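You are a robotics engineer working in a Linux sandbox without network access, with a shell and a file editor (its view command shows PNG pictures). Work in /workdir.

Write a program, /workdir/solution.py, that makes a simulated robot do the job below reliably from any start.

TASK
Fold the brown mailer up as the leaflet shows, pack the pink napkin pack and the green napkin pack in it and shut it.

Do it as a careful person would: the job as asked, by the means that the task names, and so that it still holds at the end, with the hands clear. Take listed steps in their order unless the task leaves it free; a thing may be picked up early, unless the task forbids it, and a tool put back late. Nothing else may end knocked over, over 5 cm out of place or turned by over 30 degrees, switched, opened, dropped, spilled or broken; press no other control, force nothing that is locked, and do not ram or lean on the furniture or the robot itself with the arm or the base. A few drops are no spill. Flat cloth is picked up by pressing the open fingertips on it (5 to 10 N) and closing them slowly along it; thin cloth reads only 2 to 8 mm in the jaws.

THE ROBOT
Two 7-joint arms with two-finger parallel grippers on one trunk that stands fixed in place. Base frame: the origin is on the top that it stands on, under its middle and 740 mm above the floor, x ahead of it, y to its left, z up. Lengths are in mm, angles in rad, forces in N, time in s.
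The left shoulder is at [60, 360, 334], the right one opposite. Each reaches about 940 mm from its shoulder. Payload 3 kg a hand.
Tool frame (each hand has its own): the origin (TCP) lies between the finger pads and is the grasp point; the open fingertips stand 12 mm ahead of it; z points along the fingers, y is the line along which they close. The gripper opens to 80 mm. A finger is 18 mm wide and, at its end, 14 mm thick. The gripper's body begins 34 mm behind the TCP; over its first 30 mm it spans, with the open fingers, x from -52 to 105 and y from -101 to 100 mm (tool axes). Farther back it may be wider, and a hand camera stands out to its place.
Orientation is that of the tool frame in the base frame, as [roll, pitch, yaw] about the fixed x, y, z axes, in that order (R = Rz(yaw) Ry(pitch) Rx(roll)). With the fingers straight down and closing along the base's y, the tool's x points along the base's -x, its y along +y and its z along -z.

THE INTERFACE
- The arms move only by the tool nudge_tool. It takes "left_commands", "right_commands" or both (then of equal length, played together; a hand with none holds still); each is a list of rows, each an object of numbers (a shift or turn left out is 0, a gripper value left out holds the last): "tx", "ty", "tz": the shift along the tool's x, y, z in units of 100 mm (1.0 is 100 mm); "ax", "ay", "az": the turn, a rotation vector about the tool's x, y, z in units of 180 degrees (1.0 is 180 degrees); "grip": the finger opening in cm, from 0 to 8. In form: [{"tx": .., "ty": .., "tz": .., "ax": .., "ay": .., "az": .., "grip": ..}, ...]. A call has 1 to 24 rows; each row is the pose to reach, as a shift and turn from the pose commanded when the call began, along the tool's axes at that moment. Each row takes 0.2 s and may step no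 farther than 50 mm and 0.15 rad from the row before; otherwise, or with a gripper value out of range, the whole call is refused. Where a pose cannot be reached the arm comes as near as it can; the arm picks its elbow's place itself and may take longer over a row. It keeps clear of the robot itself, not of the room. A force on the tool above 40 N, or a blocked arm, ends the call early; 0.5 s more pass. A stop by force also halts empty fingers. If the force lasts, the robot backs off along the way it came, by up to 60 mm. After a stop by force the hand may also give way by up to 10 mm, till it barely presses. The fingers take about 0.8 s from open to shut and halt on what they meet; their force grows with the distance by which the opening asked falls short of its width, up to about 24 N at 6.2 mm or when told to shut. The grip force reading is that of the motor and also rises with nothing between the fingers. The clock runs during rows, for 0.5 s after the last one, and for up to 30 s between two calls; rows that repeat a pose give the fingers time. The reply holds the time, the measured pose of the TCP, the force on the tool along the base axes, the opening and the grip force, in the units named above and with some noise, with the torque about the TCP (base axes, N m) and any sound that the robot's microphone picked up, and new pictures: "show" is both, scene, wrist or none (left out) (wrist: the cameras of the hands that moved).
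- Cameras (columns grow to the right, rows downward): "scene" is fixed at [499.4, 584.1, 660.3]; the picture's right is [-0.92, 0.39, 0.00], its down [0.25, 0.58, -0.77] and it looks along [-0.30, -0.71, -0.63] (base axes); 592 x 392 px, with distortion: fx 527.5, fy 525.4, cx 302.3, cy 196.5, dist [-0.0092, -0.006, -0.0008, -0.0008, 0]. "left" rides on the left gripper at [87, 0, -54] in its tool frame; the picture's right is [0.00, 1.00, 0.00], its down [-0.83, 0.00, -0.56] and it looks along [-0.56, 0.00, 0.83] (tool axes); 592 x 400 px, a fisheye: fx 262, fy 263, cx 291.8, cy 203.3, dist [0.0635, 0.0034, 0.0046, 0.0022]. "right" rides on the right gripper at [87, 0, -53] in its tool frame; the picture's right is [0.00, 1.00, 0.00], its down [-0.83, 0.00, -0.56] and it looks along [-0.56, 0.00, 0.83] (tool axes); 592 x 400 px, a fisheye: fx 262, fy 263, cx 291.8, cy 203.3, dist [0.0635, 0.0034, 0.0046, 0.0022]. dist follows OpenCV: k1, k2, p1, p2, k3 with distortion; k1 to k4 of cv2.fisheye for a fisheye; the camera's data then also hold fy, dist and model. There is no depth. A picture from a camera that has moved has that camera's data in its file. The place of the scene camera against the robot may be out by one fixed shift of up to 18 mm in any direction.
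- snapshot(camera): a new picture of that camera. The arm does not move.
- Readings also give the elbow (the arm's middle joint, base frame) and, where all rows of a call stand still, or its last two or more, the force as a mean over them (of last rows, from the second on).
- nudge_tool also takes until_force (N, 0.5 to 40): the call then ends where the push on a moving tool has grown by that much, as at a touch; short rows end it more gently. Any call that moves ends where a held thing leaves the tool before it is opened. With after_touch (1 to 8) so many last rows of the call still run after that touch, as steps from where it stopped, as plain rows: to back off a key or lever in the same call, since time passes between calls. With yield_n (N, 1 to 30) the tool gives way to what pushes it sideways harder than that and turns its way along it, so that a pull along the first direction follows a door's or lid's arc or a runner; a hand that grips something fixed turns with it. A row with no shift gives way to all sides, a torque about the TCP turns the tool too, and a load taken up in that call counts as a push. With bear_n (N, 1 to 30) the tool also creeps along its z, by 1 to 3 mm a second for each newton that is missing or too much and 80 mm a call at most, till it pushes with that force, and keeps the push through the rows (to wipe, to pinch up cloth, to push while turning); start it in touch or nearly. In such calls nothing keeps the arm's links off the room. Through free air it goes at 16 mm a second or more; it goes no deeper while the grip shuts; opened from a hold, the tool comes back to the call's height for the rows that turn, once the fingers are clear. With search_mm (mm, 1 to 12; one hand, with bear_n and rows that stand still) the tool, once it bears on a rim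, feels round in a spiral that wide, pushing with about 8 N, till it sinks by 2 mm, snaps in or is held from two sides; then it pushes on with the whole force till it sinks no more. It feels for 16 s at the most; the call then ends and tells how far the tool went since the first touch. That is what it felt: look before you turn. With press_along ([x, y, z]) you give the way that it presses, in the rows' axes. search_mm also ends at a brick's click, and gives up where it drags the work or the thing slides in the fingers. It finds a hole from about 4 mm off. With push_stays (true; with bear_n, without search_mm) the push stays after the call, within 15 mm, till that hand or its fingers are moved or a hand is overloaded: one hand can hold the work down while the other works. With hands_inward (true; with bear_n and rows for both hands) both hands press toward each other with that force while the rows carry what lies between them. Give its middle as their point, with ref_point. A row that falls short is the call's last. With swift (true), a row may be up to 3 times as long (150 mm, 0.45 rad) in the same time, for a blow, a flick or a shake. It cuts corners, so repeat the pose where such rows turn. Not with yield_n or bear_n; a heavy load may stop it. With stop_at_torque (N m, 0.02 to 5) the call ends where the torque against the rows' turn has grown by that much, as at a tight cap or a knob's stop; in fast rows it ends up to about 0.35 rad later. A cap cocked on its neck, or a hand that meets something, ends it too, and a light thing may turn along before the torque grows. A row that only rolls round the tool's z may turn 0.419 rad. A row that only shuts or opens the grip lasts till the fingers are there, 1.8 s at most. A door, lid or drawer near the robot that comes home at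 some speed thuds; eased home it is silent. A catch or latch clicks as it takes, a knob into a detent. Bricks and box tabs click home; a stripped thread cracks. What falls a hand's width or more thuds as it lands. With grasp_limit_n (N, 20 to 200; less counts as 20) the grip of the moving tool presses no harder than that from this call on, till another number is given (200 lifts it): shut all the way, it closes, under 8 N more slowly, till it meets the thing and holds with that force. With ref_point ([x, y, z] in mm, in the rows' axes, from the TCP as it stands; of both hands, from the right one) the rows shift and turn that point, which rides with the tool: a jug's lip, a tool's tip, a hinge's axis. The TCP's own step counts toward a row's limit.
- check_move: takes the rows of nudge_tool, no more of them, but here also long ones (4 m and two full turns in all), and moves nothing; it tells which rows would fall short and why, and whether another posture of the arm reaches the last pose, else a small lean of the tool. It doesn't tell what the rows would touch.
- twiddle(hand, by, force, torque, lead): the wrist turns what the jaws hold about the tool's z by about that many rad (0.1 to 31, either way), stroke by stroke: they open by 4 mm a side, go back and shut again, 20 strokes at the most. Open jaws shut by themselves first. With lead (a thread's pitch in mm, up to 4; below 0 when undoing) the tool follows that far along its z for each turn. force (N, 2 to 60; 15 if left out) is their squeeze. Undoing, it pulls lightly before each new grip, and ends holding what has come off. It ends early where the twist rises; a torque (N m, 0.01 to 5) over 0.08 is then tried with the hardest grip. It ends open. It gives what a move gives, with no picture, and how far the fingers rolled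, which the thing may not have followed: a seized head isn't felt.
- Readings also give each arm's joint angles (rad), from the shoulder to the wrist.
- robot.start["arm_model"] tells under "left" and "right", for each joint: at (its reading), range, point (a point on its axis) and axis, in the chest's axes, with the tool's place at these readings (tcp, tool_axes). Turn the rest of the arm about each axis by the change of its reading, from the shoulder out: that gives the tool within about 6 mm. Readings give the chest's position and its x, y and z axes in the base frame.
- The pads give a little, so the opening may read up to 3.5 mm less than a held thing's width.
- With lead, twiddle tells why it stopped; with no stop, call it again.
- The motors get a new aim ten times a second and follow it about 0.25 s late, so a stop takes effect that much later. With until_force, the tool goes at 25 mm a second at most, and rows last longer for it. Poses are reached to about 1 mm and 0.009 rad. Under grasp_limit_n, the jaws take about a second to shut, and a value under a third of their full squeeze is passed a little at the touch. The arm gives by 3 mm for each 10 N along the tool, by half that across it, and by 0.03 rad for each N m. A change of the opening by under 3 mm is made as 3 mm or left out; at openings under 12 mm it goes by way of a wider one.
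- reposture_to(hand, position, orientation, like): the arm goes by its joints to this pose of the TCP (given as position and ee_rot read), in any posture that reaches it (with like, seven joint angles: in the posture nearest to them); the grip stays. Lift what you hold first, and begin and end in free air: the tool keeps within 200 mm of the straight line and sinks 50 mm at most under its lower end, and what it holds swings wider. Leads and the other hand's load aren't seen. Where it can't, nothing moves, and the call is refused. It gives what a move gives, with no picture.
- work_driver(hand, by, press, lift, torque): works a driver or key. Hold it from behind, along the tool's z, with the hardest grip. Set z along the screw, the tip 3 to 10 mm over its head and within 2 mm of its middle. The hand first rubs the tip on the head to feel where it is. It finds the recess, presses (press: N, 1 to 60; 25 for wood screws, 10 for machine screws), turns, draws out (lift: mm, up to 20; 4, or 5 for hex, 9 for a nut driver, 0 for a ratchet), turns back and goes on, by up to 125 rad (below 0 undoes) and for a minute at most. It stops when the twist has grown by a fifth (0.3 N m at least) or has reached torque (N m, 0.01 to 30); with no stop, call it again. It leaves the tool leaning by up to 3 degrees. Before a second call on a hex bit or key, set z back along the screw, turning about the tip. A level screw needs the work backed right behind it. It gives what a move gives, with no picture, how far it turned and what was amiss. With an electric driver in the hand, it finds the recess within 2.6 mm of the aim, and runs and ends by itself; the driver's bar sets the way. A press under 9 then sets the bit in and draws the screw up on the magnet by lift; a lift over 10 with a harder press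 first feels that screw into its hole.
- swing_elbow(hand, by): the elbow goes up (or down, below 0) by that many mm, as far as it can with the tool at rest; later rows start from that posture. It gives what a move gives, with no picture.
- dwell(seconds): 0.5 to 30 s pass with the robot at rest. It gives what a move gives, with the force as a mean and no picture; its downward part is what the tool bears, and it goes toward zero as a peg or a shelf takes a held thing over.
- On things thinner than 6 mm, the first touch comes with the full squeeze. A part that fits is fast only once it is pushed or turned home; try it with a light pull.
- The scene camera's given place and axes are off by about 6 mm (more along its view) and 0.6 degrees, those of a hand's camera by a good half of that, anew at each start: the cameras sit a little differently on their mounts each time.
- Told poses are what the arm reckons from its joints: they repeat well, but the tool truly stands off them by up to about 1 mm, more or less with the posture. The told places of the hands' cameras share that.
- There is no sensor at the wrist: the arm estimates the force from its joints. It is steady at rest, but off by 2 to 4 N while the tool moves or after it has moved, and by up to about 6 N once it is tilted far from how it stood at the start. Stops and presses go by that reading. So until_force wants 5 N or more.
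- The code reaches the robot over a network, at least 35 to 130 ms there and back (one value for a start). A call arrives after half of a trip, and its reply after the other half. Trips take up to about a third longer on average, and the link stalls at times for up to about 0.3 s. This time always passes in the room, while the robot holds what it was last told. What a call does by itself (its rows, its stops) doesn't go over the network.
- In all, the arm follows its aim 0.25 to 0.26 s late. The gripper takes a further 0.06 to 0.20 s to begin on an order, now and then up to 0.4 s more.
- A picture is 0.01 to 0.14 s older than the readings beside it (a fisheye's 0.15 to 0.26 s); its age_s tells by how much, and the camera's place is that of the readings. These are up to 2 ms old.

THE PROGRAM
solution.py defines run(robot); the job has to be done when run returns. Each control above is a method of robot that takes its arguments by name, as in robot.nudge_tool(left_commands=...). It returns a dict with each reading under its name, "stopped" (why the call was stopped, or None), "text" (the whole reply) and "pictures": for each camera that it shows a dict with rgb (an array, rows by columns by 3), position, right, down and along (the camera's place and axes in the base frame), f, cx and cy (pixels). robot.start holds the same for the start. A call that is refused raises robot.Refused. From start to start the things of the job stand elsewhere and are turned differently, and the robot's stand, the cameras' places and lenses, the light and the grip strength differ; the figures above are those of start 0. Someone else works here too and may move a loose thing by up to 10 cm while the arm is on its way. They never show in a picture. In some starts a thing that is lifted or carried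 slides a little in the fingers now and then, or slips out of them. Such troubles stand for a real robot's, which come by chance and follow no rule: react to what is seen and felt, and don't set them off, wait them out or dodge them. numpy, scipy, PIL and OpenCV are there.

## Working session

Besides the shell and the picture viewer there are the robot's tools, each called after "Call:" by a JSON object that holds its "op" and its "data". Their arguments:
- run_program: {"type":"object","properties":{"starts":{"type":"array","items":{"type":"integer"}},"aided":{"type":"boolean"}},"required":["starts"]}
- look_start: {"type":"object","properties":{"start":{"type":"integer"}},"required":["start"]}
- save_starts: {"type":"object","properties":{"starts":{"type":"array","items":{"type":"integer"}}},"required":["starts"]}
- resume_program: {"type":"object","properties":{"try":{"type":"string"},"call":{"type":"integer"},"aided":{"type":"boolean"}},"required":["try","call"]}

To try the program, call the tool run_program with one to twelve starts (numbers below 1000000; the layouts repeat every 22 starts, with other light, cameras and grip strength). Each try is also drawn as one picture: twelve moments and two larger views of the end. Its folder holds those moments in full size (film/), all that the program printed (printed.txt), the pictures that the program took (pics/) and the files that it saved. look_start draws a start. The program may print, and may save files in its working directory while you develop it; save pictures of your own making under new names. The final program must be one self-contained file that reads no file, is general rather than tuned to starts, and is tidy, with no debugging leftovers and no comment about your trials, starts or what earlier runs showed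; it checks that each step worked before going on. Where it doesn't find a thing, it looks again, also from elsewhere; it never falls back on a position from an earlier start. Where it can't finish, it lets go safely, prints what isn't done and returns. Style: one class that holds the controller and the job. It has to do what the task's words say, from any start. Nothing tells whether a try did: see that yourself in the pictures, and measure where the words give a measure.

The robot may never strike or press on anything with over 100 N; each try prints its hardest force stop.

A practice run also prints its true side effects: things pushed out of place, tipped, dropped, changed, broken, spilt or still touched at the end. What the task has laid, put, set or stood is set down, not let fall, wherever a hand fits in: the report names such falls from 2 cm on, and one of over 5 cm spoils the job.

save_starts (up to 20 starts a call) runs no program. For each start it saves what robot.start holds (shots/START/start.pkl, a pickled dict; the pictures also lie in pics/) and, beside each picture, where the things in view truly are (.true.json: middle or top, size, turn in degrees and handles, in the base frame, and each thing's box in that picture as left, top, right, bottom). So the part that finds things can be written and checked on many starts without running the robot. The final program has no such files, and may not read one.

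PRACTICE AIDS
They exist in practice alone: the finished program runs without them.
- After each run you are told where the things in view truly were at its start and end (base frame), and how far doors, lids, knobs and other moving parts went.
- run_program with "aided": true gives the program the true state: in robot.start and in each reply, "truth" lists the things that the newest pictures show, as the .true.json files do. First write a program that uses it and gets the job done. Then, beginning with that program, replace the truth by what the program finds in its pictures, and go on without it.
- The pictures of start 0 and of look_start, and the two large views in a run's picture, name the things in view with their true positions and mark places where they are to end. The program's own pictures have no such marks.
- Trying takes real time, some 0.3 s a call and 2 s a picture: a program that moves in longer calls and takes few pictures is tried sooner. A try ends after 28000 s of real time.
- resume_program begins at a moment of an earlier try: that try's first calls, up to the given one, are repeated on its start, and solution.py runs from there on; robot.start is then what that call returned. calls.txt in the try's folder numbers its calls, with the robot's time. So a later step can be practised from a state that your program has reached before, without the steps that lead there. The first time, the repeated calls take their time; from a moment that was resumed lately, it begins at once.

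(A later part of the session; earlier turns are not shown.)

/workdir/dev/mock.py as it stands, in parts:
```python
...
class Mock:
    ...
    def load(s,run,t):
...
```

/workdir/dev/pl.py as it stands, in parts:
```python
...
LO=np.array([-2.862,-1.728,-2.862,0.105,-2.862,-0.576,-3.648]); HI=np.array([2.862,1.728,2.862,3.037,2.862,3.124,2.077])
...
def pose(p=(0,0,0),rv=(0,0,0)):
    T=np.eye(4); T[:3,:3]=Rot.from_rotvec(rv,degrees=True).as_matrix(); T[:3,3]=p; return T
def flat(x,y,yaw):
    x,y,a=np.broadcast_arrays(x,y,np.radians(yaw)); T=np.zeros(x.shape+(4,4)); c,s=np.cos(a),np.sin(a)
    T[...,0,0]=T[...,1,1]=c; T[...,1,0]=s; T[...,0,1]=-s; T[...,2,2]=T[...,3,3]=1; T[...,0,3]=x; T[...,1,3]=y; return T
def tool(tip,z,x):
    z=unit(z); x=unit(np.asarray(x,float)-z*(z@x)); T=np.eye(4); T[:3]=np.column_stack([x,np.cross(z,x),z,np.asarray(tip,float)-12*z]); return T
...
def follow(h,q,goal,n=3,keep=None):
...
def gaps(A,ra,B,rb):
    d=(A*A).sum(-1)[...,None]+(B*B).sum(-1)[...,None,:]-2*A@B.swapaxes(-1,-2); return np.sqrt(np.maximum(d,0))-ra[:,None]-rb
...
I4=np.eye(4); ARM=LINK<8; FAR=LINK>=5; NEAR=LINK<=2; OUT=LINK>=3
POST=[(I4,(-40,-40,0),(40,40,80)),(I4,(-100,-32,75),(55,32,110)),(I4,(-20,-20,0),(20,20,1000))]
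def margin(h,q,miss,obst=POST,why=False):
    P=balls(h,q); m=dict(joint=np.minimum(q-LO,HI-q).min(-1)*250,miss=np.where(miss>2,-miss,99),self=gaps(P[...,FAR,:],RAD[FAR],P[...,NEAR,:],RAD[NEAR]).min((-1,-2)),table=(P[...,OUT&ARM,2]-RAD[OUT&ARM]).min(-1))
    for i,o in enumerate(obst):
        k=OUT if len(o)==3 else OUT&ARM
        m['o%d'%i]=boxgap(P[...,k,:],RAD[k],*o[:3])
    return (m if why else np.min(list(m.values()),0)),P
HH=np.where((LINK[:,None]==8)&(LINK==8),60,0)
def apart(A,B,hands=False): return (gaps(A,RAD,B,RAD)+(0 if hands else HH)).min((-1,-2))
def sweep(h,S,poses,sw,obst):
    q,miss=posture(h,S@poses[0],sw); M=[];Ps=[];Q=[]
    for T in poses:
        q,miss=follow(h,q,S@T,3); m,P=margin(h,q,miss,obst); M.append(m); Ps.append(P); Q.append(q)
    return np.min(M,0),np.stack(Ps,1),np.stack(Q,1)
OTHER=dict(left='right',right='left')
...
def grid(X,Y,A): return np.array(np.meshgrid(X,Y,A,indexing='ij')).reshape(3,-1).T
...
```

```bash
cd /workdir/runs; ls -la --time-style=full-iso . | tail -4; cat 024*/calls.txt | head -20
```

```text
drwxr-xr-x  4 agent agent 4096 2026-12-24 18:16:04.116353284 +0000 023_start18
drwxr-xr-x  4 agent agent 4096 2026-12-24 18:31:31.496387179 +0000 024_start1
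drwxr-xr-x  4 agent agent 4096 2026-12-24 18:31:30.484387142 +0000 024_start18
drwxr-xr-x  4 agent agent 4096 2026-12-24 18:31:31.008387161 +0000 024_start4
1 2.4 s reposture_to
2 4.1 s reposture_to
3 8.4 s reposture_to
4 13.4 s reposture_to
5 18.2 s reposture_to
6 20.2 s reposture_to
7 21.9 s reposture_to
8 26.2 s reposture_to
9 31.2 s reposture_to
10 36.1 s reposture_to
1 2.4 s reposture_to
2 4.1 s reposture_to
3 8.5 s reposture_to
4 13.5 s reposture_to
5 18.4 s reposture_to
6 20.2 s reposture_to
7 22.0 s reposture_to
8 26.4 s reposture_to
9 31.4 s reposture_to
10 36.3 s reposture_to
```

```bash
cd /workdir/dev; cat > geo.py <<'E'
from pl import *
UP=np.array([0,0,1.])
def cs(a): a=np.radians(a); return np.cos(a),np.sin(a)
def jaws(point,lean,toward,cam,off=0):
    "jaws close in the upright plane along toward; the hand leans that way; point lies off from the middle of the tips"
    u=np.array([*toward,0.]); c,s=cs(lean); return tool(np.asarray(point,float)-off*(c*u-s*UP),-s*u-c*UP,cam*np.cross(u,UP))
def tipped(point,lean,toward,cam=1):
    "hand leans toward, jaws close across that; camera on the low side if cam>0"
    u=np.array([*toward,0.]); c,s=cs(lean); return tool(point,-s*u-c*UP,cam*u)
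def above(T,dz): T=T.copy(); T[2,3]+=dz; return T
Yv=(0,1)
def F_lift(x,cam): return [jaws((x,-26.5,3),l,Yv,cam,14+g/2) for l,g in ((0,80),(10,76),(20,75),(31,74))]
def F_fork(x,cam):
    def on(t,r=36): c,s=cs(t); return (x,-59-r*c,1.5+r*s)
    return [jaws((x,-107,10),-32,Yv,cam,-15),jaws(on(58),-32,Yv,cam)]+[jaws(on(t),t-90,Yv,cam) for t in (75,90,108,126)]
def holder(lean,x=-72): return tipped((x,-59,24),lean,(-1,0))
def f_ear():
    o=[]
    for t in (-15,30,70,110,150):
        c,s=cs(t); n=np.array([s,-c,0]); o.append(tipped(np.array([94.8+36*c,-59+36*s,32])+n*(1.5+8.75*abs(s)+14*abs(c)),11,(1,0)))
    return o
def swing(hx,r,z,lean=28):
    o=[]
    for t in (-12,25,60,90,120,148):
        c,s=cs(t); a=min(max(t,0),90); ca,sa=cs(a); rad=np.array([ca,-sa,0]); back=np.array([sa,ca,0]); n=np.array([s,c,0])
        p=np.array([hx+r*c,59-r*s,z])+1.5*n+54*back+(8*rad if t>90 else 0)
        o.append(tipped(p,lean,rad[:2]))
    return o
def roll(y=-8):
    fin=lambda x,z,l,g=0: jaws((x,y,z),l,(1,0),1,-14-g/2)
    side=lambda t,r,l: fin(98.2+r*cs(t)[0],1.3+r*cs(t)[1],l)
    return [fin(235,16,28),side(22,112,35),side(50,106,40),side(90,106,40),fin(84,104,30),fin(66,94,15),fin(47,66,0,70),jaws((92,y,24),-8,(1,0),1),jaws((95,y,24),8,(1,0),1)]
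def back(x,cam,l0=35):
    o=[]
    for t,l in ((5,l0),(30,l0),(55,l0),(90,0),(115,-25),(143,-45)):
        c,s=cs(t); o.append(jaws((x,59+200*c,1.5+200*s),l,Yv,cam))
    return o
def tuck(x,cam,L=55): return [jaws((x,59-30*cs(l)[1],175+30*cs(l)[0]),-l,Yv,cam) for l in (0,L/2,L)]
def shut(x,cam): return [jaws((x,59-100*cs(a)[1],60+100*cs(a)[0]),-l,Yv,cam) for a,l in ((0,0),(35,15),(70,35),(90,20))]
def hov(L,dz=90): return [above(L[0],dz)]+L+[above(L[-1],dz)]
LID=[(I4,(-86,57,60),(86,80,230)),(I4,(-135,57,90),(135,75,160)),(I4,(-100,-60,0),(100,60,62))]
def multi(S,hand,holds,strokes,obst=POST,inM=LID,sws=(-.7,-.35,0,.35,.7),floor=-20):
    ob=list(obst)+[(S@T,lo,hi,'arm') for T,lo,hi in inM]; W=[[sweep(hand,S,v,s,ob)[:2] for v in st for s in sws] for st in strokes]
    if not holds: return np.min([np.max([m for m,P in w],0) for w in W],0)
    best=np.full(len(S),-99.)
    for v in holds:
        for s in sws:
            mh,Ph,_=sweep(OTHER[hand],S,v,s,ob)
            for w in W:
                b=np.full(len(S),-99.)
                for m,P in w:
                    k=np.minimum(m,mh)>np.maximum(np.maximum(b,best),floor)
                    if k.any(): b[k]=np.maximum(b[k],np.minimum(m[k],apart(P[k],Ph[k][:,-1:]).min(-1)))
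                mh=np.minimum(mh,b)
            best=np.maximum(best,mh)
    return best
def table(G,cols):
    A=np.unique(G[:,2]); print(' '*10+' | '.join(n.center(3*len(A)-1) for n in cols))
    for x in np.unique(G[:,0]):
        for y in np.unique(G[:,1])[::-1]:
            k=(G[:,0]==x)&(G[:,1]==y); print('%4d %4d '%(x,y)+' | '.join(' '.join('%2d'%min(u,40) if u>0 else ' .' for u in v[k]) for v in cols.values()))
E
cat > t2.py <<'E'
from geo import *
import time; t=time.time()
G=grid([200,250,300,350],[-100,-50,0,50,100],[-130,-110,-90,-70,-50]); S=flat(*G.T)
H=[[holder(l)] for l in (0,25)]
c={}
c['fear']=multi(S,'right',H,[[hov(f_ear())]])
c['bear']=multi(S,'right',H,[[hov(swing(94.8,40,22))]])
c['roll']=multi(S,'right',H,[[hov(roll())]])
c['wing']=multi(S,'right',H,[[hov(swing(86,40,108))]])
c['tuck']=multi(S,'right',H,[[hov(tuck(40,1),50)]])
c['shut']=multi(S,'right',[],[[hov(shut(30,1),50)]],inM=LID[2:])
c['back']=multi(S,'right',[],[[back(40,1)]],inM=LID[2:])
table(G,c); print(time.time()-t)
E
python3 t2.py
```

```text
               fear      |      bear      |      roll      |      wing      |      tuck      |      shut      |      back     
 200  100  .  .  .  .  . |  .  .  .  .  . |  .  .  .  .  . |  .  .  .  .  . |  .  .  .  .  . |  .  .  .  .  . |  .  .  .  .  .
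 200   50  .  .  .  .  . |  .  .  .  .  . |  .  .  .  .  . |  .  .  .  .  . |  .  .  .  .  . |  .  .  .  .  . |  .  .  .  .  .
 200    0  .  .  .  .  . |  .  .  .  .  . |  .  .  .  .  . |  .  .  .  .  . |  .  .  .  .  . |  .  .  .  .  . |  .  .  .  .  .
 200  -50  .  .  .  .  . |  .  .  .  .  . |  .  .  .  .  . |  .  .  .  .  . |  .  .  .  .  . |  .  .  4  .  . |  .  .  .  .  .
 200 -100  .  .  .  .  . |  .  .  .  .  . |  .  .  .  .  . |  .  .  .  .  . |  .  .  .  .  . |  .  .  .  .  . |  .  .  .  .  .
 250  100  .  .  .  .  . |  .  .  .  .  . |  .  .  0  .  . |  .  .  .  .  . |  .  .  .  .  . |  4  . 15  .  . |  .  .  .  .  .
 250   50  .  .  .  .  . |  .  .  .  .  . |  .  .  .  9 12 |  .  .  .  .  0 |  .  .  .  .  . |  .  5  .  .  . |  .  .  .  .  .
 250    0  .  .  .  .  . |  .  .  .  .  3 |  .  .  .  .  . |  .  .  .  .  . |  .  .  .  .  . |  .  .  .  .  . |  .  .  .  .  .
 250  -50  .  .  .  .  . |  .  .  .  .  . |  .  .  .  .  . |  .  .  .  .  . |  .  .  .  .  . | 21  .  .  .  . |  .  .  .  .  .
 250 -100  .  .  .  .  . |  .  .  .  .  . |  .  .  .  .  . |  .  .  .  .  . |  .  2  .  .  . |  8  .  .  .  . |  .  .  .  .  .
 300  100  .  .  .  .  . |  .  .  .  .  . |  .  . 14 14  9 |  .  .  .  .  . |  .  .  .  .  . | 39 35 40  . 28 | 13  .  .  .  .
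 300   50  .  .  .  .  . |  .  .  .  .  5 |  .  .  . 14 14 |  .  .  .  . 12 |  .  .  .  .  . | 35 40 40  .  . |  .  .  .  .  .
 300    0  .  .  .  .  . |  .  .  .  . 10 |  .  .  .  4  4 |  .  .  .  .  . |  .  .  4  .  . | 33 40  .  .  . |  .  .  .  .  .
 300  -50  .  .  .  .  . |  .  .  .  .  8 |  .  .  .  . 14 |  .  .  .  . 14 |  . 14 14  .  . | 40 40  1  .  . |  .  .  .  .  .
 300 -100  .  .  .  .  . |  .  .  .  .  8 |  .  .  .  .  . |  .  .  .  . 14 |  . 14  .  .  . | 30 15  .  .  . |  .  .  .  .  .
 350  100  .  .  .  .  . |  .  .  .  3  . |  .  . 14 14 14 |  .  .  .  0  . |  .  .  .  .  . | 40 40 40  7 24 | 40  2  .  .  .
 350   50  .  .  .  .  . |  .  .  .  . 11 |  .  . 14 14 14 |  .  .  .  6  . |  .  . 11  .  . | 40 40 40  .  . | 24  5  .  .  .
 350    0  .  .  .  .  . |  .  .  .  .  7 |  .  . 14 14  7 |  .  .  .  3  . |  .  . 14  .  . | 40 40  .  .  . |  6 10  .  .  .
 350  -50  .  .  .  .  . |  .  .  .  .  9 |  .  .  .  4 14 |  .  .  .  .  . |  . 14 10  .  . | 40 40  .  .  . |  1  .  .  .  .
 350 -100  .  .  .  .  . |  .  .  .  . 12 |  .  .  . 14 14 |  .  .  .  .  . |  . 14  .  .  . | 40 36  .  .  . | 29  .  .  .  .
1.331970453262329
```

```bash
cd /workdir/dev; cat >> geo.py <<'E'
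def why(st,hand,L,other=None,sws=(-.7,0,.7),obst=POST,inM=LID):
    S=flat(*np.array([st],float).T); ob=list(obst)+[(S@T,lo,hi,'arm') for T,lo,hi in inM]
    for s in sws:
        _,P,Q=sweep(hand,S,L,s,ob); D={}
        for k,T in enumerate(L):
            q,miss=follow(hand,Q[:,k],S@T,0); m,_=margin(hand,q,miss,ob,True); j=np.minimum(q-LO,HI-q)[0].argmin()
            for n,v in m.items():
                if v[0]<D.get(n,(25,))[0]: D[n]=(round(v[0]),k)+(('q%d'%(j+1),) if n=='joint' else ())
        if other is not None:
            for t in sws:
                Ph=sweep(OTHER[hand],S,[other],t,ob)[1]; g=(gaps(P[0],RAD,Ph[0],RAD)+HH); k,a,b=np.unravel_index(g.argmin(),g.shape); D['ap%g'%t]=(round(g.min()),int(k),'L%d-L%d'%(LINK[a],LINK[b]))
        print('  sw',s,' '.join('%s%s'%(n,str(v).replace("'",'').replace(' ','')) for n,v in D.items()))
E
cat > t2.py <<'E'
from geo import *
st=(280,0,-90)
for l in (0,25): print('holder',l); why(st,'left',[holder(l)])
for n,L in dict(fear=f_ear(),bear=swing(94.8,40,22),roll=roll(),wing=swing(86,40,108),tuck=tuck(40,1)).items(): print(n); why(st,'right',hov(L),holder(25))
for n,L in dict(shut=shut(30,1),back=back(40,1)).items(): print(n); why(st,'right',L,inM=LID[2:])
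E
python3 t2.py
```

```text
holder 0
  sw -0.7 o3(14,0) o4(14,0)
  sw 0 o3(14,0) o4(14,0)
  sw 0.7 o3(14,0) o4(14,0)
holder 25
  sw -0.7 o4(14,0)
  sw 0 o3(16,0) o4(14,0)
  sw 0.7 joint(-11,0,q6) o4(14,0)
fear
  sw -0.7 joint(-40,0,q4) self(-10,1) miss(-6,1) o4(-19,4) o3(-11,5) ap-0.7(48,6,L8-L5) ap0(54,6,L8-L5) ap0.7(107,5,L7-L8)
  sw 0 joint(-46,0,q4) miss(-57,6) self(11,6) o4(-19,4) o3(-11,5) ap-0.7(69,5,L6-L5) ap0(81,5,L6-L5) ap0.7(107,5,L7-L8)
  sw 0.7 joint(-27,0,q4) self(20,0) miss(-22,1) o4(-19,4) o3(-11,5) ap-0.7(-48,5,L5-L5) ap0(-30,5,L5-L5) ap0.7(64,5,L5-L6)
bear
  sw -0.7 joint(-232,7,q5) o3(10,6) ap-0.7(22,6,L6-L5) ap0(34,6,L6-L5) ap0.7(103,7,L8-L7)
  sw 0 joint(-459,7,q5) o3(21,6) ap-0.7(45,7,L8-L5) ap0(48,7,L8-L5) ap0.7(103,7,L8-L7)
  sw 0.7 joint(-466,7,q5) ap-0.7(45,7,L8-L5) ap0(48,7,L8-L5) ap0.7(103,7,L8-L7)
roll
  sw -0.7 joint(-89,8,q1) self(-5,0) miss(-75,1) o3(-20,8) o4(16,8) ap-0.7(-59,7,L5-L5) ap0(-58,8,L5-L5) ap0.7(22,8,L5-L6)
  sw 0 joint(-36,0,q4) o3(15,8) miss(-53,10) o4(16,8) ap-0.7(6,8,L6-L5) ap0(20,8,L6-L5) ap0.7(73,8,L8-L7)
  sw 0.7 joint(-31,0,q4) self(15,0) o3(15,8) miss(-17,10) o4(16,8) ap-0.7(-36,9,L5-L5) ap0(-21,9,L5-L5) ap0.7(61,8,L5-L5)
wing
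  sw -0.7 miss(-20,3) joint(-309,6,q5) ap-0.7(2,7,L8-L5) ap0(18,7,L8-L5) ap0.7(93,6,L8-L7)
  sw 0 joint(-648,7,q5) miss(-22,3) ap-0.7(2,7,L8-L5) ap0(18,7,L8-L5) ap0.7(93,6,L8-L7)
  sw 0.7 joint(-348,6,q5) miss(-11,3) ap-0.7(2,7,L8-L5) ap0(18,7,L8-L5) ap0.7(93,6,L8-L7)
tuck
  sw -0.7 ap-0.7(-16,2,L8-L5) ap0(-12,2,L8-L5) ap0.7(85,3,L8-L7)
  sw 0 miss(-2,3) self(19,3) ap-0.7(-16,2,L8-L5) ap0(-12,2,L8-L5) ap0.7(86,3,L8-L7)
  sw 0.7 joint(24,3,q4) ap-0.7(-16,2,L8-L5) ap0(-12,2,L8-L5) ap0.7(85,3,L8-L7)
shut
  sw -0.7 miss(-2,2) o2(24,2)
  sw 0 miss(-3,2) o2(22,2)
  sw 0.7 miss(-6,2) o2(22,2)
back
  sw -0.7 miss(-26,3) o0(24,5) o1(-6,5) o2(-31,5)
  sw 0 self(5,5) o0(24,5) o1(-6,5) o2(-31,5)
  sw 0.7 miss(-14,3) o2(-31,5) o0(24,5) o1(-5,5)
```

```bash
cd /workdir/dev; cat > t2.py <<'E'
from geo import *
import time; t=time.time()
G=grid([170,220,270,320,370],[-100,-50,0,50,100,150,200,250],np.arange(-180,180,15)); S=flat(*G.T)
H=[[holder(l)] for l in (0,25)]; sw=(-1.1,-.7,-.35,0,.35,.7,1.1)
c={}
c['fear']=multi(S,'right',H,[[hov(f_ear(),50)]],sws=sw)
c['bear']=multi(S,'right',H,[[hov(swing(94.8,40,22),50)]],sws=sw)
c['roll']=multi(S,'right',H,[[hov(roll(),50)]],sws=sw)
c['wing']=multi(S,'right',H,[[hov(swing(86,40,108),30)]],sws=sw)
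def marks(G,c):
    A=np.unique(G[:,2]); print(' '*10+' | '.join(n.center(len(A)) for n in c)); print(' '*10+'-180  -90   0     90')
    for x in np.unique(G[:,0]):
        for y in np.unique(G[:,1])[::-1]:
            k=(G[:,0]==x)&(G[:,1]==y)
            if any((v[k]>0).any() for v in c.values()): print('%4d %4d '%(x,y)+' | '.join(''.join('#' if u>10 else '+' if u>0 else '.' for u in v[k]) for v in c.values()))
marks(G,c); print(time.time()-t)
E
python3 t2.py
```

```text
                    fear           |           bear           |           roll           |           wing          
          -180  -90   0     90
 170    0 ........................ | ...............#........ | ...............#........ | ...............#........
 170  -50 ........................ | .............+++........ | ..............+......... | .............+#+........
 170 -100 ........................ | ...........+###......... | ............++.......... | ...........++##.........
 220  150 ........................ | ............+........... | ............+........... | ............+...........
 220  100 ........................ | ..........+............. | ..........+............. | ........................
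 220   50 ........................ | ..........+............. | ..........+............. | ..........+.............
 220  -50 ........................ | ..............+......... | ..............+......... | ..............#.........
 220 -100 ........................ | ...........++##+........ | ............+........... | ...........++##+........
 270  150 ........................ | ...........##........... | ...........#+........... | ...........#+...........
 270  100 ........................ | ..........#++........... | ......+.+##+............ | ...........+............
 270   50 ........................ | .........+#............. | ......+####............. | ........+##.............
 270    0 ........................ | .........++............. | .......++++............. | .........++.............
 270  -50 ........................ | .........+...#.......... | ........++...#.......... | .........+...#..........
 270 -100 ........................ | .........+++#+.......... | .........+..#........... | ........++++#+..........
 320  200 ........................ | ........................ | ......+...++............ | ..........+#............
 320  150 ........................ | ...........#............ | ......#+#.##+........... | ......++..##+...........
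 320  100 ........................ | ..+......###++.......... | ......######............ | .......+..##.+..........
 320   50 ........................ | .+#......###............ | ......#####+............ | ........++#+............
 320    0 ........................ | .+.......+#.+..+........ | ......#####++........... | ........+++.+..+........
 320  -50 ........................ | ........+##+............ | ......++###+............ | ........##.+............
 320 -100 ........................ | ........+#+#+........... | .......###.#+........... | ......+..#.#+...........
 370  250 ........................ | ........+............... | ......+#+.+............. | ........++..............
 370  200 ........................ | .......+..#............. | ......##+++............. | ........++#.............
 370  150 ........................ | .......++.#............. | .....######+............ | .........###............
 370  100 ........................ | ..+....+.###..........+. | .....#######............ | ......++#####...........
 370   50 ........................ | .........###+++.......#. | .....#######+........... | ......#...##++++........
 370    0 ........................ | .#....+.+##++#+.......+. | .....######++#.......... | ......#+#+#++#+.........
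 370  -50 ........................ | +#.....+####++.......+++ | .....+######++.......... | .......#####++..........
 370 -100 ........................ | .......+###+++.......+#. | ......#####+++.......... | .......####+++..........
10.052432775497437
```

```bash
cd /workdir/dev; cat >> geo.py <<'E'
def dense(L,step=70,turn=20):
    o=[L[0]]
    for a,b in zip(L,L[1:]):
        w=Rot.from_matrix(a[:3,:3].T@b[:3,:3]).as_rotvec(degrees=True); n=int(max(1,np.ceil(np.linalg.norm(w)/turn),np.ceil(np.linalg.norm(b[:3,3]-a[:3,3])/step)))
        for k in range(1,n+1): T=a@pose(rv=w*k/n); T[:3,3]=a[:3,3]+(b[:3,3]-a[:3,3])*k/n; o.append(T)
    return o
def hov(L,dz=50): return dense([above(L[0],dz)]+L+[above(L[-1],dz)])
def f_ear():
    o=[]
    for t in (-15,70,150):
        c,s=cs(t); n=np.array([s,-c,0]); o.append(tipped(np.array([94.8+36*c,-59+36*s,32])+n*(1.5+14*abs(s)+8.75*abs(c)),0,(0,-1)))
    return o
def swing(hx,r,z,l0=25,l1=15,g=80):
    o=[]
    for t in (-12,25,60,90,140):
        c,s=cs(t); a=min(max(t,0),90); ca,sa=cs(a); rad=np.array([ca,-sa,0]); back=np.array([sa,ca,0]); n=np.array([s,c,0])
        p=np.array([hx+r*c,59-r*s,z])+1.5*n+(14+g/2)*back+(8*rad if t>90 else 0)
        o.append(tipped(p,l0 if t<=60 else l1,rad[:2]))
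    return o
def roll(l=28,y=-8,fr=0):
    def fin(x,z,l,g=0,y=y,fr=0): T=jaws((x,y,z),l,(1,0),1,-14-g/2); return pose((x,y,z))@pose(rv=(fr,0,0))@pose((-x,-y,-z))@T
    side=lambda t,r,l,**k: fin(98.2+r*cs(t)[0],1.3+r*cs(t)[1],l,**k)
    A=[fin(235,16,l),side(22,112,l),side(50,106,l)] if not fr else [fin(190,25,0,y=-60,fr=fr),side(25,95,0,y=-50,fr=fr),side(55,95,0,y=-50,fr=fr)]
    return A+[side(90,106,0),fin(66,94,0),fin(47,66,0,70),jaws((92,y,24),-8,(1,0),1),jaws((95,y,24),8,(1,0),1)]
def marks(G,c):
    A=np.unique(G[:,2]); print(' '*10+' | '.join(n.center(len(A)) for n in c)); print(' '*10,A[[0,-1]])
    for x in np.unique(G[:,0]):
        for y in np.unique(G[:,1])[::-1]:
            k=(G[:,0]==x)&(G[:,1]==y)
            if any((v[k]>10).any() for v in c.values()): print('%4d %4d '%(x,y)+' | '.join(''.join('#' if u>20 else '+' if u>10 else '.' for u in v[k]) for v in c.values()))
LID=[(I4,(-78,67,60),(78,72,222)),(I4,(-126,67,105),(126,72,150)),(I4,(-92,-52,0),(92,52,54))]
E
cat > t2.py <<'E'
from geo import *
import time; t=time.time()
G=grid([170,220,270,320],[-150,-100,-50,0,50,100,150,200],np.arange(-180,180,15)); S=flat(*G.T)
H=[[holder(l,x)] for l,x in ((-15,-72),(0,-72),(25,-72))]; sw=(-1.1,-.7,-.35,0,.35,.7,1.1)
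c={}
ob=list(POST)+[(S@T,lo,hi,'arm') for T,lo,hi in LID]
c['hold']=np.max([sweep('left',S,v,s,ob)[0] for v in H for s in sw],0)
c['fear']=multi(S,'right',H,[[hov(f_ear())]],sws=sw)
c['bear']=multi(S,'right',H,[[hov(swing(94.8,40,22,g=g)) for g in (80,30)]],sws=sw)
c['roll']=multi(S,'right',H,[[hov(roll()),hov(roll(fr=30))]],sws=sw)
c['wing']=multi(S,'right',H,[[hov(swing(86,40,108,g=g),30) for g in (80,30)]],sws=sw)
marks(G,c); print(time.time()-t)
E
python3 t2.py
```

```text
                    hold           |           fear           |           bear           |           roll           |           wing          
           [-180  165]
 170  200 +............########### | ........................ | ........................ | ........................ | ........................
 170  150 #+.............######### | ........................ | ........................ | ........................ | ........................
 170  100 ##+............+######## | ........................ | ........................ | ........................ | ........................
 170   50 ###++++..........####### | ........................ | ........................ | ........................ | ........................
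 170    0 ######.........+.####### | ...............+........ | ........................ | ...............+........ | ...............+........
 170  -50 #####+........##.####### | ........................ | ........................ | ........................ | ..............+.........
 170 -100 #####.......###+.+###### | ........................ | ........................ | ........................ | .............++.........
 170 -150 #####.+...#####+..###### | ........................ | ........................ | ........................ | ........................
 220  200 ##+.........############ | ........................ | ........................ | ........................ | ........................
 220  150 ###........+####++###### | ........................ | ........................ | ........................ | ........................
 220  100 ###+....+.++.##+.+###### | ........................ | ........................ | ........................ | ........................
 220   50 #######+.....#+..+###### | ........................ | ........................ | ........................ | ........................
 220    0 #######.....++...+###### | ........................ | ........................ | ........................ | ........................
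 220  -50 ######.....+..+..+###### | ..............+......... | ........................ | ........................ | ..............+.........
 220 -100 ######.+..#+.#+...###### | ........................ | ........................ | ........................ | .............++.........
 220 -150 ###########+##+...###### | ........................ | ........................ | ........................ | ...........+............
 270  200 ####.......######++##### | ........................ | ........................ | ........................ | ........................
 270  150 ####+....#######+.###### | ........................ | .........+++............ | ...........+............ | ...........+............
 270  100 #####+#+#######+..+##### | ........................ | .......++++............. | .......+.++............. | .........++.............
 270   50 ##############+...+##### | ......+...+............. | ........+++............. | .......++++............. | .........++.............
 270    0 #############++...###### | ........................ | ........................ | .......++............... | .......+................
 270  -50 #############+....###### | .............+.......... | ........................ | .............+.......... | .......+.....+..........
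 270 -100 #############.....+##### | ............+........... | ........................ | ............+........... | .......++...+...........
 270 -150 #############+....+##### | ...........+............ | ........................ | ...........+............ | .......+...+++..........
 320  200 #####+...+#######+.##### | ....+................... | .........+++............ | ...........+............ | ...........+............
 320  150 ######+#########+..##### | ......+................. | .......+.+++............ | ......+.+.++............ | ..........+.............
 320  100 ###############+..+##### | .....+++...+............ | .......+++++............ | .......+++++............ | .......+.+++............
 320   50 ###############+..+##### | ....++++..+............. | ........+++............. | ......+++++............. | .......++++.............
 320    0 ##############+...+##### | ...++................... | ........+++............. | ......+++++............. | ......+.................
 320  -50 #############+.....##### | .........+.............. | .........+.............. | .......+.+.............. | .....+...+..............
 320 -100 ############++.....##### | .........+.+............ | ........++.............. | .......+++.+............ | ......++++.+............
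 320 -150 ###########+.......##### | ..........+............. | ........+............... | ........+.+............. | ......+++.+.............
18.941580295562744
```

```bash
cd /workdir/dev; cat > t2.py <<'E'
from geo import *
for st in ((270,50,-90),(270,50,-60)):
  print(st)
  for l in (0,25): print('holder',l); why(st,'left',[holder(l)],inM=LID)
  for n,L in dict(fear=f_ear(),bear=swing(94.8,40,22),roll=roll()).items(): print(n,len(hov(L))); why(st,'right',hov(L),holder(25),inM=LID)
E
python3 t2.py
```

```text
(270, 50, -90)
holder 0
  sw -0.7 o3(24,0)
  sw 0 joint(1,0,q4) o3(24,0)
  sw 0.7 self(9,0) o3(24,0)
holder 25
  sw -0.7 joint(-120,0,q6) self(-19,0) o4(24,0)
  sw 0 o3(18,0) o4(24,0)
  sw 0.7 joint(-31,0,q6) self(15,0) o4(24,0)
fear 5
  sw -0.7 joint(12,0,q4) miss(-6,1) ap-0.7(54,4,L8-L7) ap0(31,4,L8-L5) ap0.7(54,4,L8-L7)
  sw 0 joint(10,0,q4) ap-0.7(54,4,L8-L7) ap0(31,4,L8-L5) ap0.7(54,4,L8-L7)
  sw 0.7 joint(12,0,q4) miss(-6,1) ap-0.7(54,4,L8-L7) ap0(31,4,L8-L5) ap0.7(54,4,L8-L7)
bear 10
  sw -0.7 o3(-16,8) joint(-72,8,q5) ap-0.7(23,8,L4-L3) ap0(5,8,L6-L5) ap0.7(96,8,L6-L8)
  sw 0 joint(-284,8,q5) o3(-12,8) ap-0.7(41,9,L4-L3) ap0(65,9,L6-L5) ap0.7(106,9,L8-L7)
  sw 0.7 joint(-586,9,q5) ap-0.7(106,9,L8-L7) ap0(72,9,L8-L5) ap0.7(106,9,L8-L7)
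roll 11
  sw -0.7 joint(7,0,q4) miss(-24,5) ap-0.7(68,6,L8-L7) ap0(26,6,L8-L5) ap0.7(68,6,L8-L7)
  sw 0 joint(5,0,q4) miss(-8,5) ap-0.7(68,6,L8-L7) ap0(26,6,L8-L5) ap0.7(68,6,L8-L7)
  sw 0.7 joint(-31,0,q4) self(-63,0) ap-0.7(68,6,L8-L7) ap0(26,6,L8-L5) ap0.7(68,6,L8-L7)
(270, 50, -60)
holder 0
  sw -0.7 o2(3,0) o3(24,0)
  sw 0 joint(16,0,q4) o3(24,0)
  sw 0.7 self(21,0) o3(4,0)
holder 25
  sw -0.7 joint(-91,0,q6) self(2,0) o2(13,0) o4(24,0)
  sw 0 joint(-80,0,q6) self(17,0) o4(24,0)
  sw 0.7 joint(-109,0,q6) o4(24,0)
fear 5
  sw -0.7 joint(25,0,q4) ap-0.7(54,4,L8-L7) ap0(54,4,L8-L7) ap0.7(54,4,L8-L7)
  sw 0 joint(24,0,q4) ap-0.7(54,4,L8-L7) ap0(54,4,L8-L7) ap0.7(54,4,L8-L7)
  sw 0.7 joint(25,0,q4) ap-0.7(54,4,L8-L7) ap0(54,4,L8-L7) ap0.7(54,4,L8-L7)
bear 10
  sw -0.7 o3(-4,7) miss(-20,9) ap-0.7(71,8,L6-L8) ap0(69,8,L5-L4) ap0.7(53,8,L5-L4)
  sw 0 o3(-11,8) joint(-11,8,q5) ap-0.7(106,9,L8-L7) ap0(106,9,L8-L7) ap0.7(91,9,L6-L4)
  sw 0.7 o3(7,8) joint(-32,8,q6) ap-0.7(73,8,L5-L7) ap0(73,8,L5-L7) ap0.7(57,9,L5-L4)
roll 11
  sw -0.7 ap-0.7(58,8,L5-L7) ap0(58,8,L5-L7) ap0.7(58,8,L5-L7)
  sw 0 ap-0.7(68,6,L8-L7) ap0(68,6,L8-L7) ap0.7(68,6,L8-L7)
  sw 0.7 ap-0.7(68,6,L8-L7) ap0(68,6,L8-L7) ap0.7(68,6,L8-L7)
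```

```bash
cd /workdir/dev; python3 - <<'E'
import pickle,numpy as np,json
np.set_printoptions(precision=0,suppress=True)
for s in range(22):
    d=pickle.load(open(f'../shots/{s}/start.pkl','rb')); print(s,np.array(d['left_position']),np.array(d['right_position']),np.array(d['pictures']['scene']['position']),end=' | ' if s%2==0 else '\n')
print([t for t in json.load(open('../shots/0/pics/000_scene.true.json'))['things'] if 'inside' in t['name'] or 'pink' in t['name']])
E
```

```text
0 [614. -33. 250.] [  72. -780.  329.] [499. 584. 660.] | 1 [644. 272. 298.] [ 530. -241.  258.] [ 557. -104. 1033.]
2 [ 81. 780. 270.] [666.  -7. 283.] [ 464.  234. 1159.] | 3 [ 69. 780. 270.] [485.   0. 287.] [ 398. -495.  633.]
4 [515. 430. 314.] [ 544. -133.  281.] [ 543. -434.  778.] | 5 [583. 267. 328.] [ 485. -173.  337.] [ 637. -670.  643.]
6 [601. -74. 295.] [  74. -780.  330.] [639. 478. 700.] | 7 [583. 325. 261.] [ 595. -158.  293.] [ 525. -691.  693.]
8 [ 68. 780. 258.] [635.  37. 259.] [ 684. -332.  670.] | 9 [515. 431. 312.] [602. -26. 291.] [ 566. -561.  779.]
10 [645. -16. 339.] [  69. -780.  266.] [959. 580. 904.] | 11 [526.   7. 232.] [ 140. -772.  321.] [ 386.    1. 1108.]
12 [ 69. 780. 272.] [484.  34. 322.] [ 502. -399.  702.] | 13 [581. 251. 240.] [ 517. -205.  328.] [ 430.  -98. 1011.]
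14 [558. -51. 340.] [  70. -780.  315.] [921. 789. 410.] | 15 [548.   5. 286.] [ 453. -497.  243.] [ 352. -156. 1077.]
16 [ 69. 780. 264.] [637.  22. 240.] [ 706. -471.  342.] | 17 [480. 223. 333.] [ 571. -310.  270.] [ 866. 1084. 1257.]
18 [583. 119. 281.] [ 536. -321.  315.] [ 406. -162. 1092.] | 19 [ 69. 780. 341.] [480.  70. 260.] [-1011.  -875.   433.]
20 [574. -27. 286.] [  69. -780.  288.] [-195.  393.  889.] | 21 [587. 134. 256.] [ 516. -300.  233.] [667. 548. 689.]
[{'name': 'pink napkin pack', 'centre': [261.0, -488.0, 8.0], 'size': [105.0, 52.0, 16.0], 'yaw': -128.0, 'tilt': 0, 'foot_top_z': [0.0, 16.0], 'box': [190, 101, 228, 131]}, {'name': 'brown mailer inside', 'top': [258.0, -126.0, 3.0], 'size': [152.0, 91.0], 'yaw': 129.0}]
```

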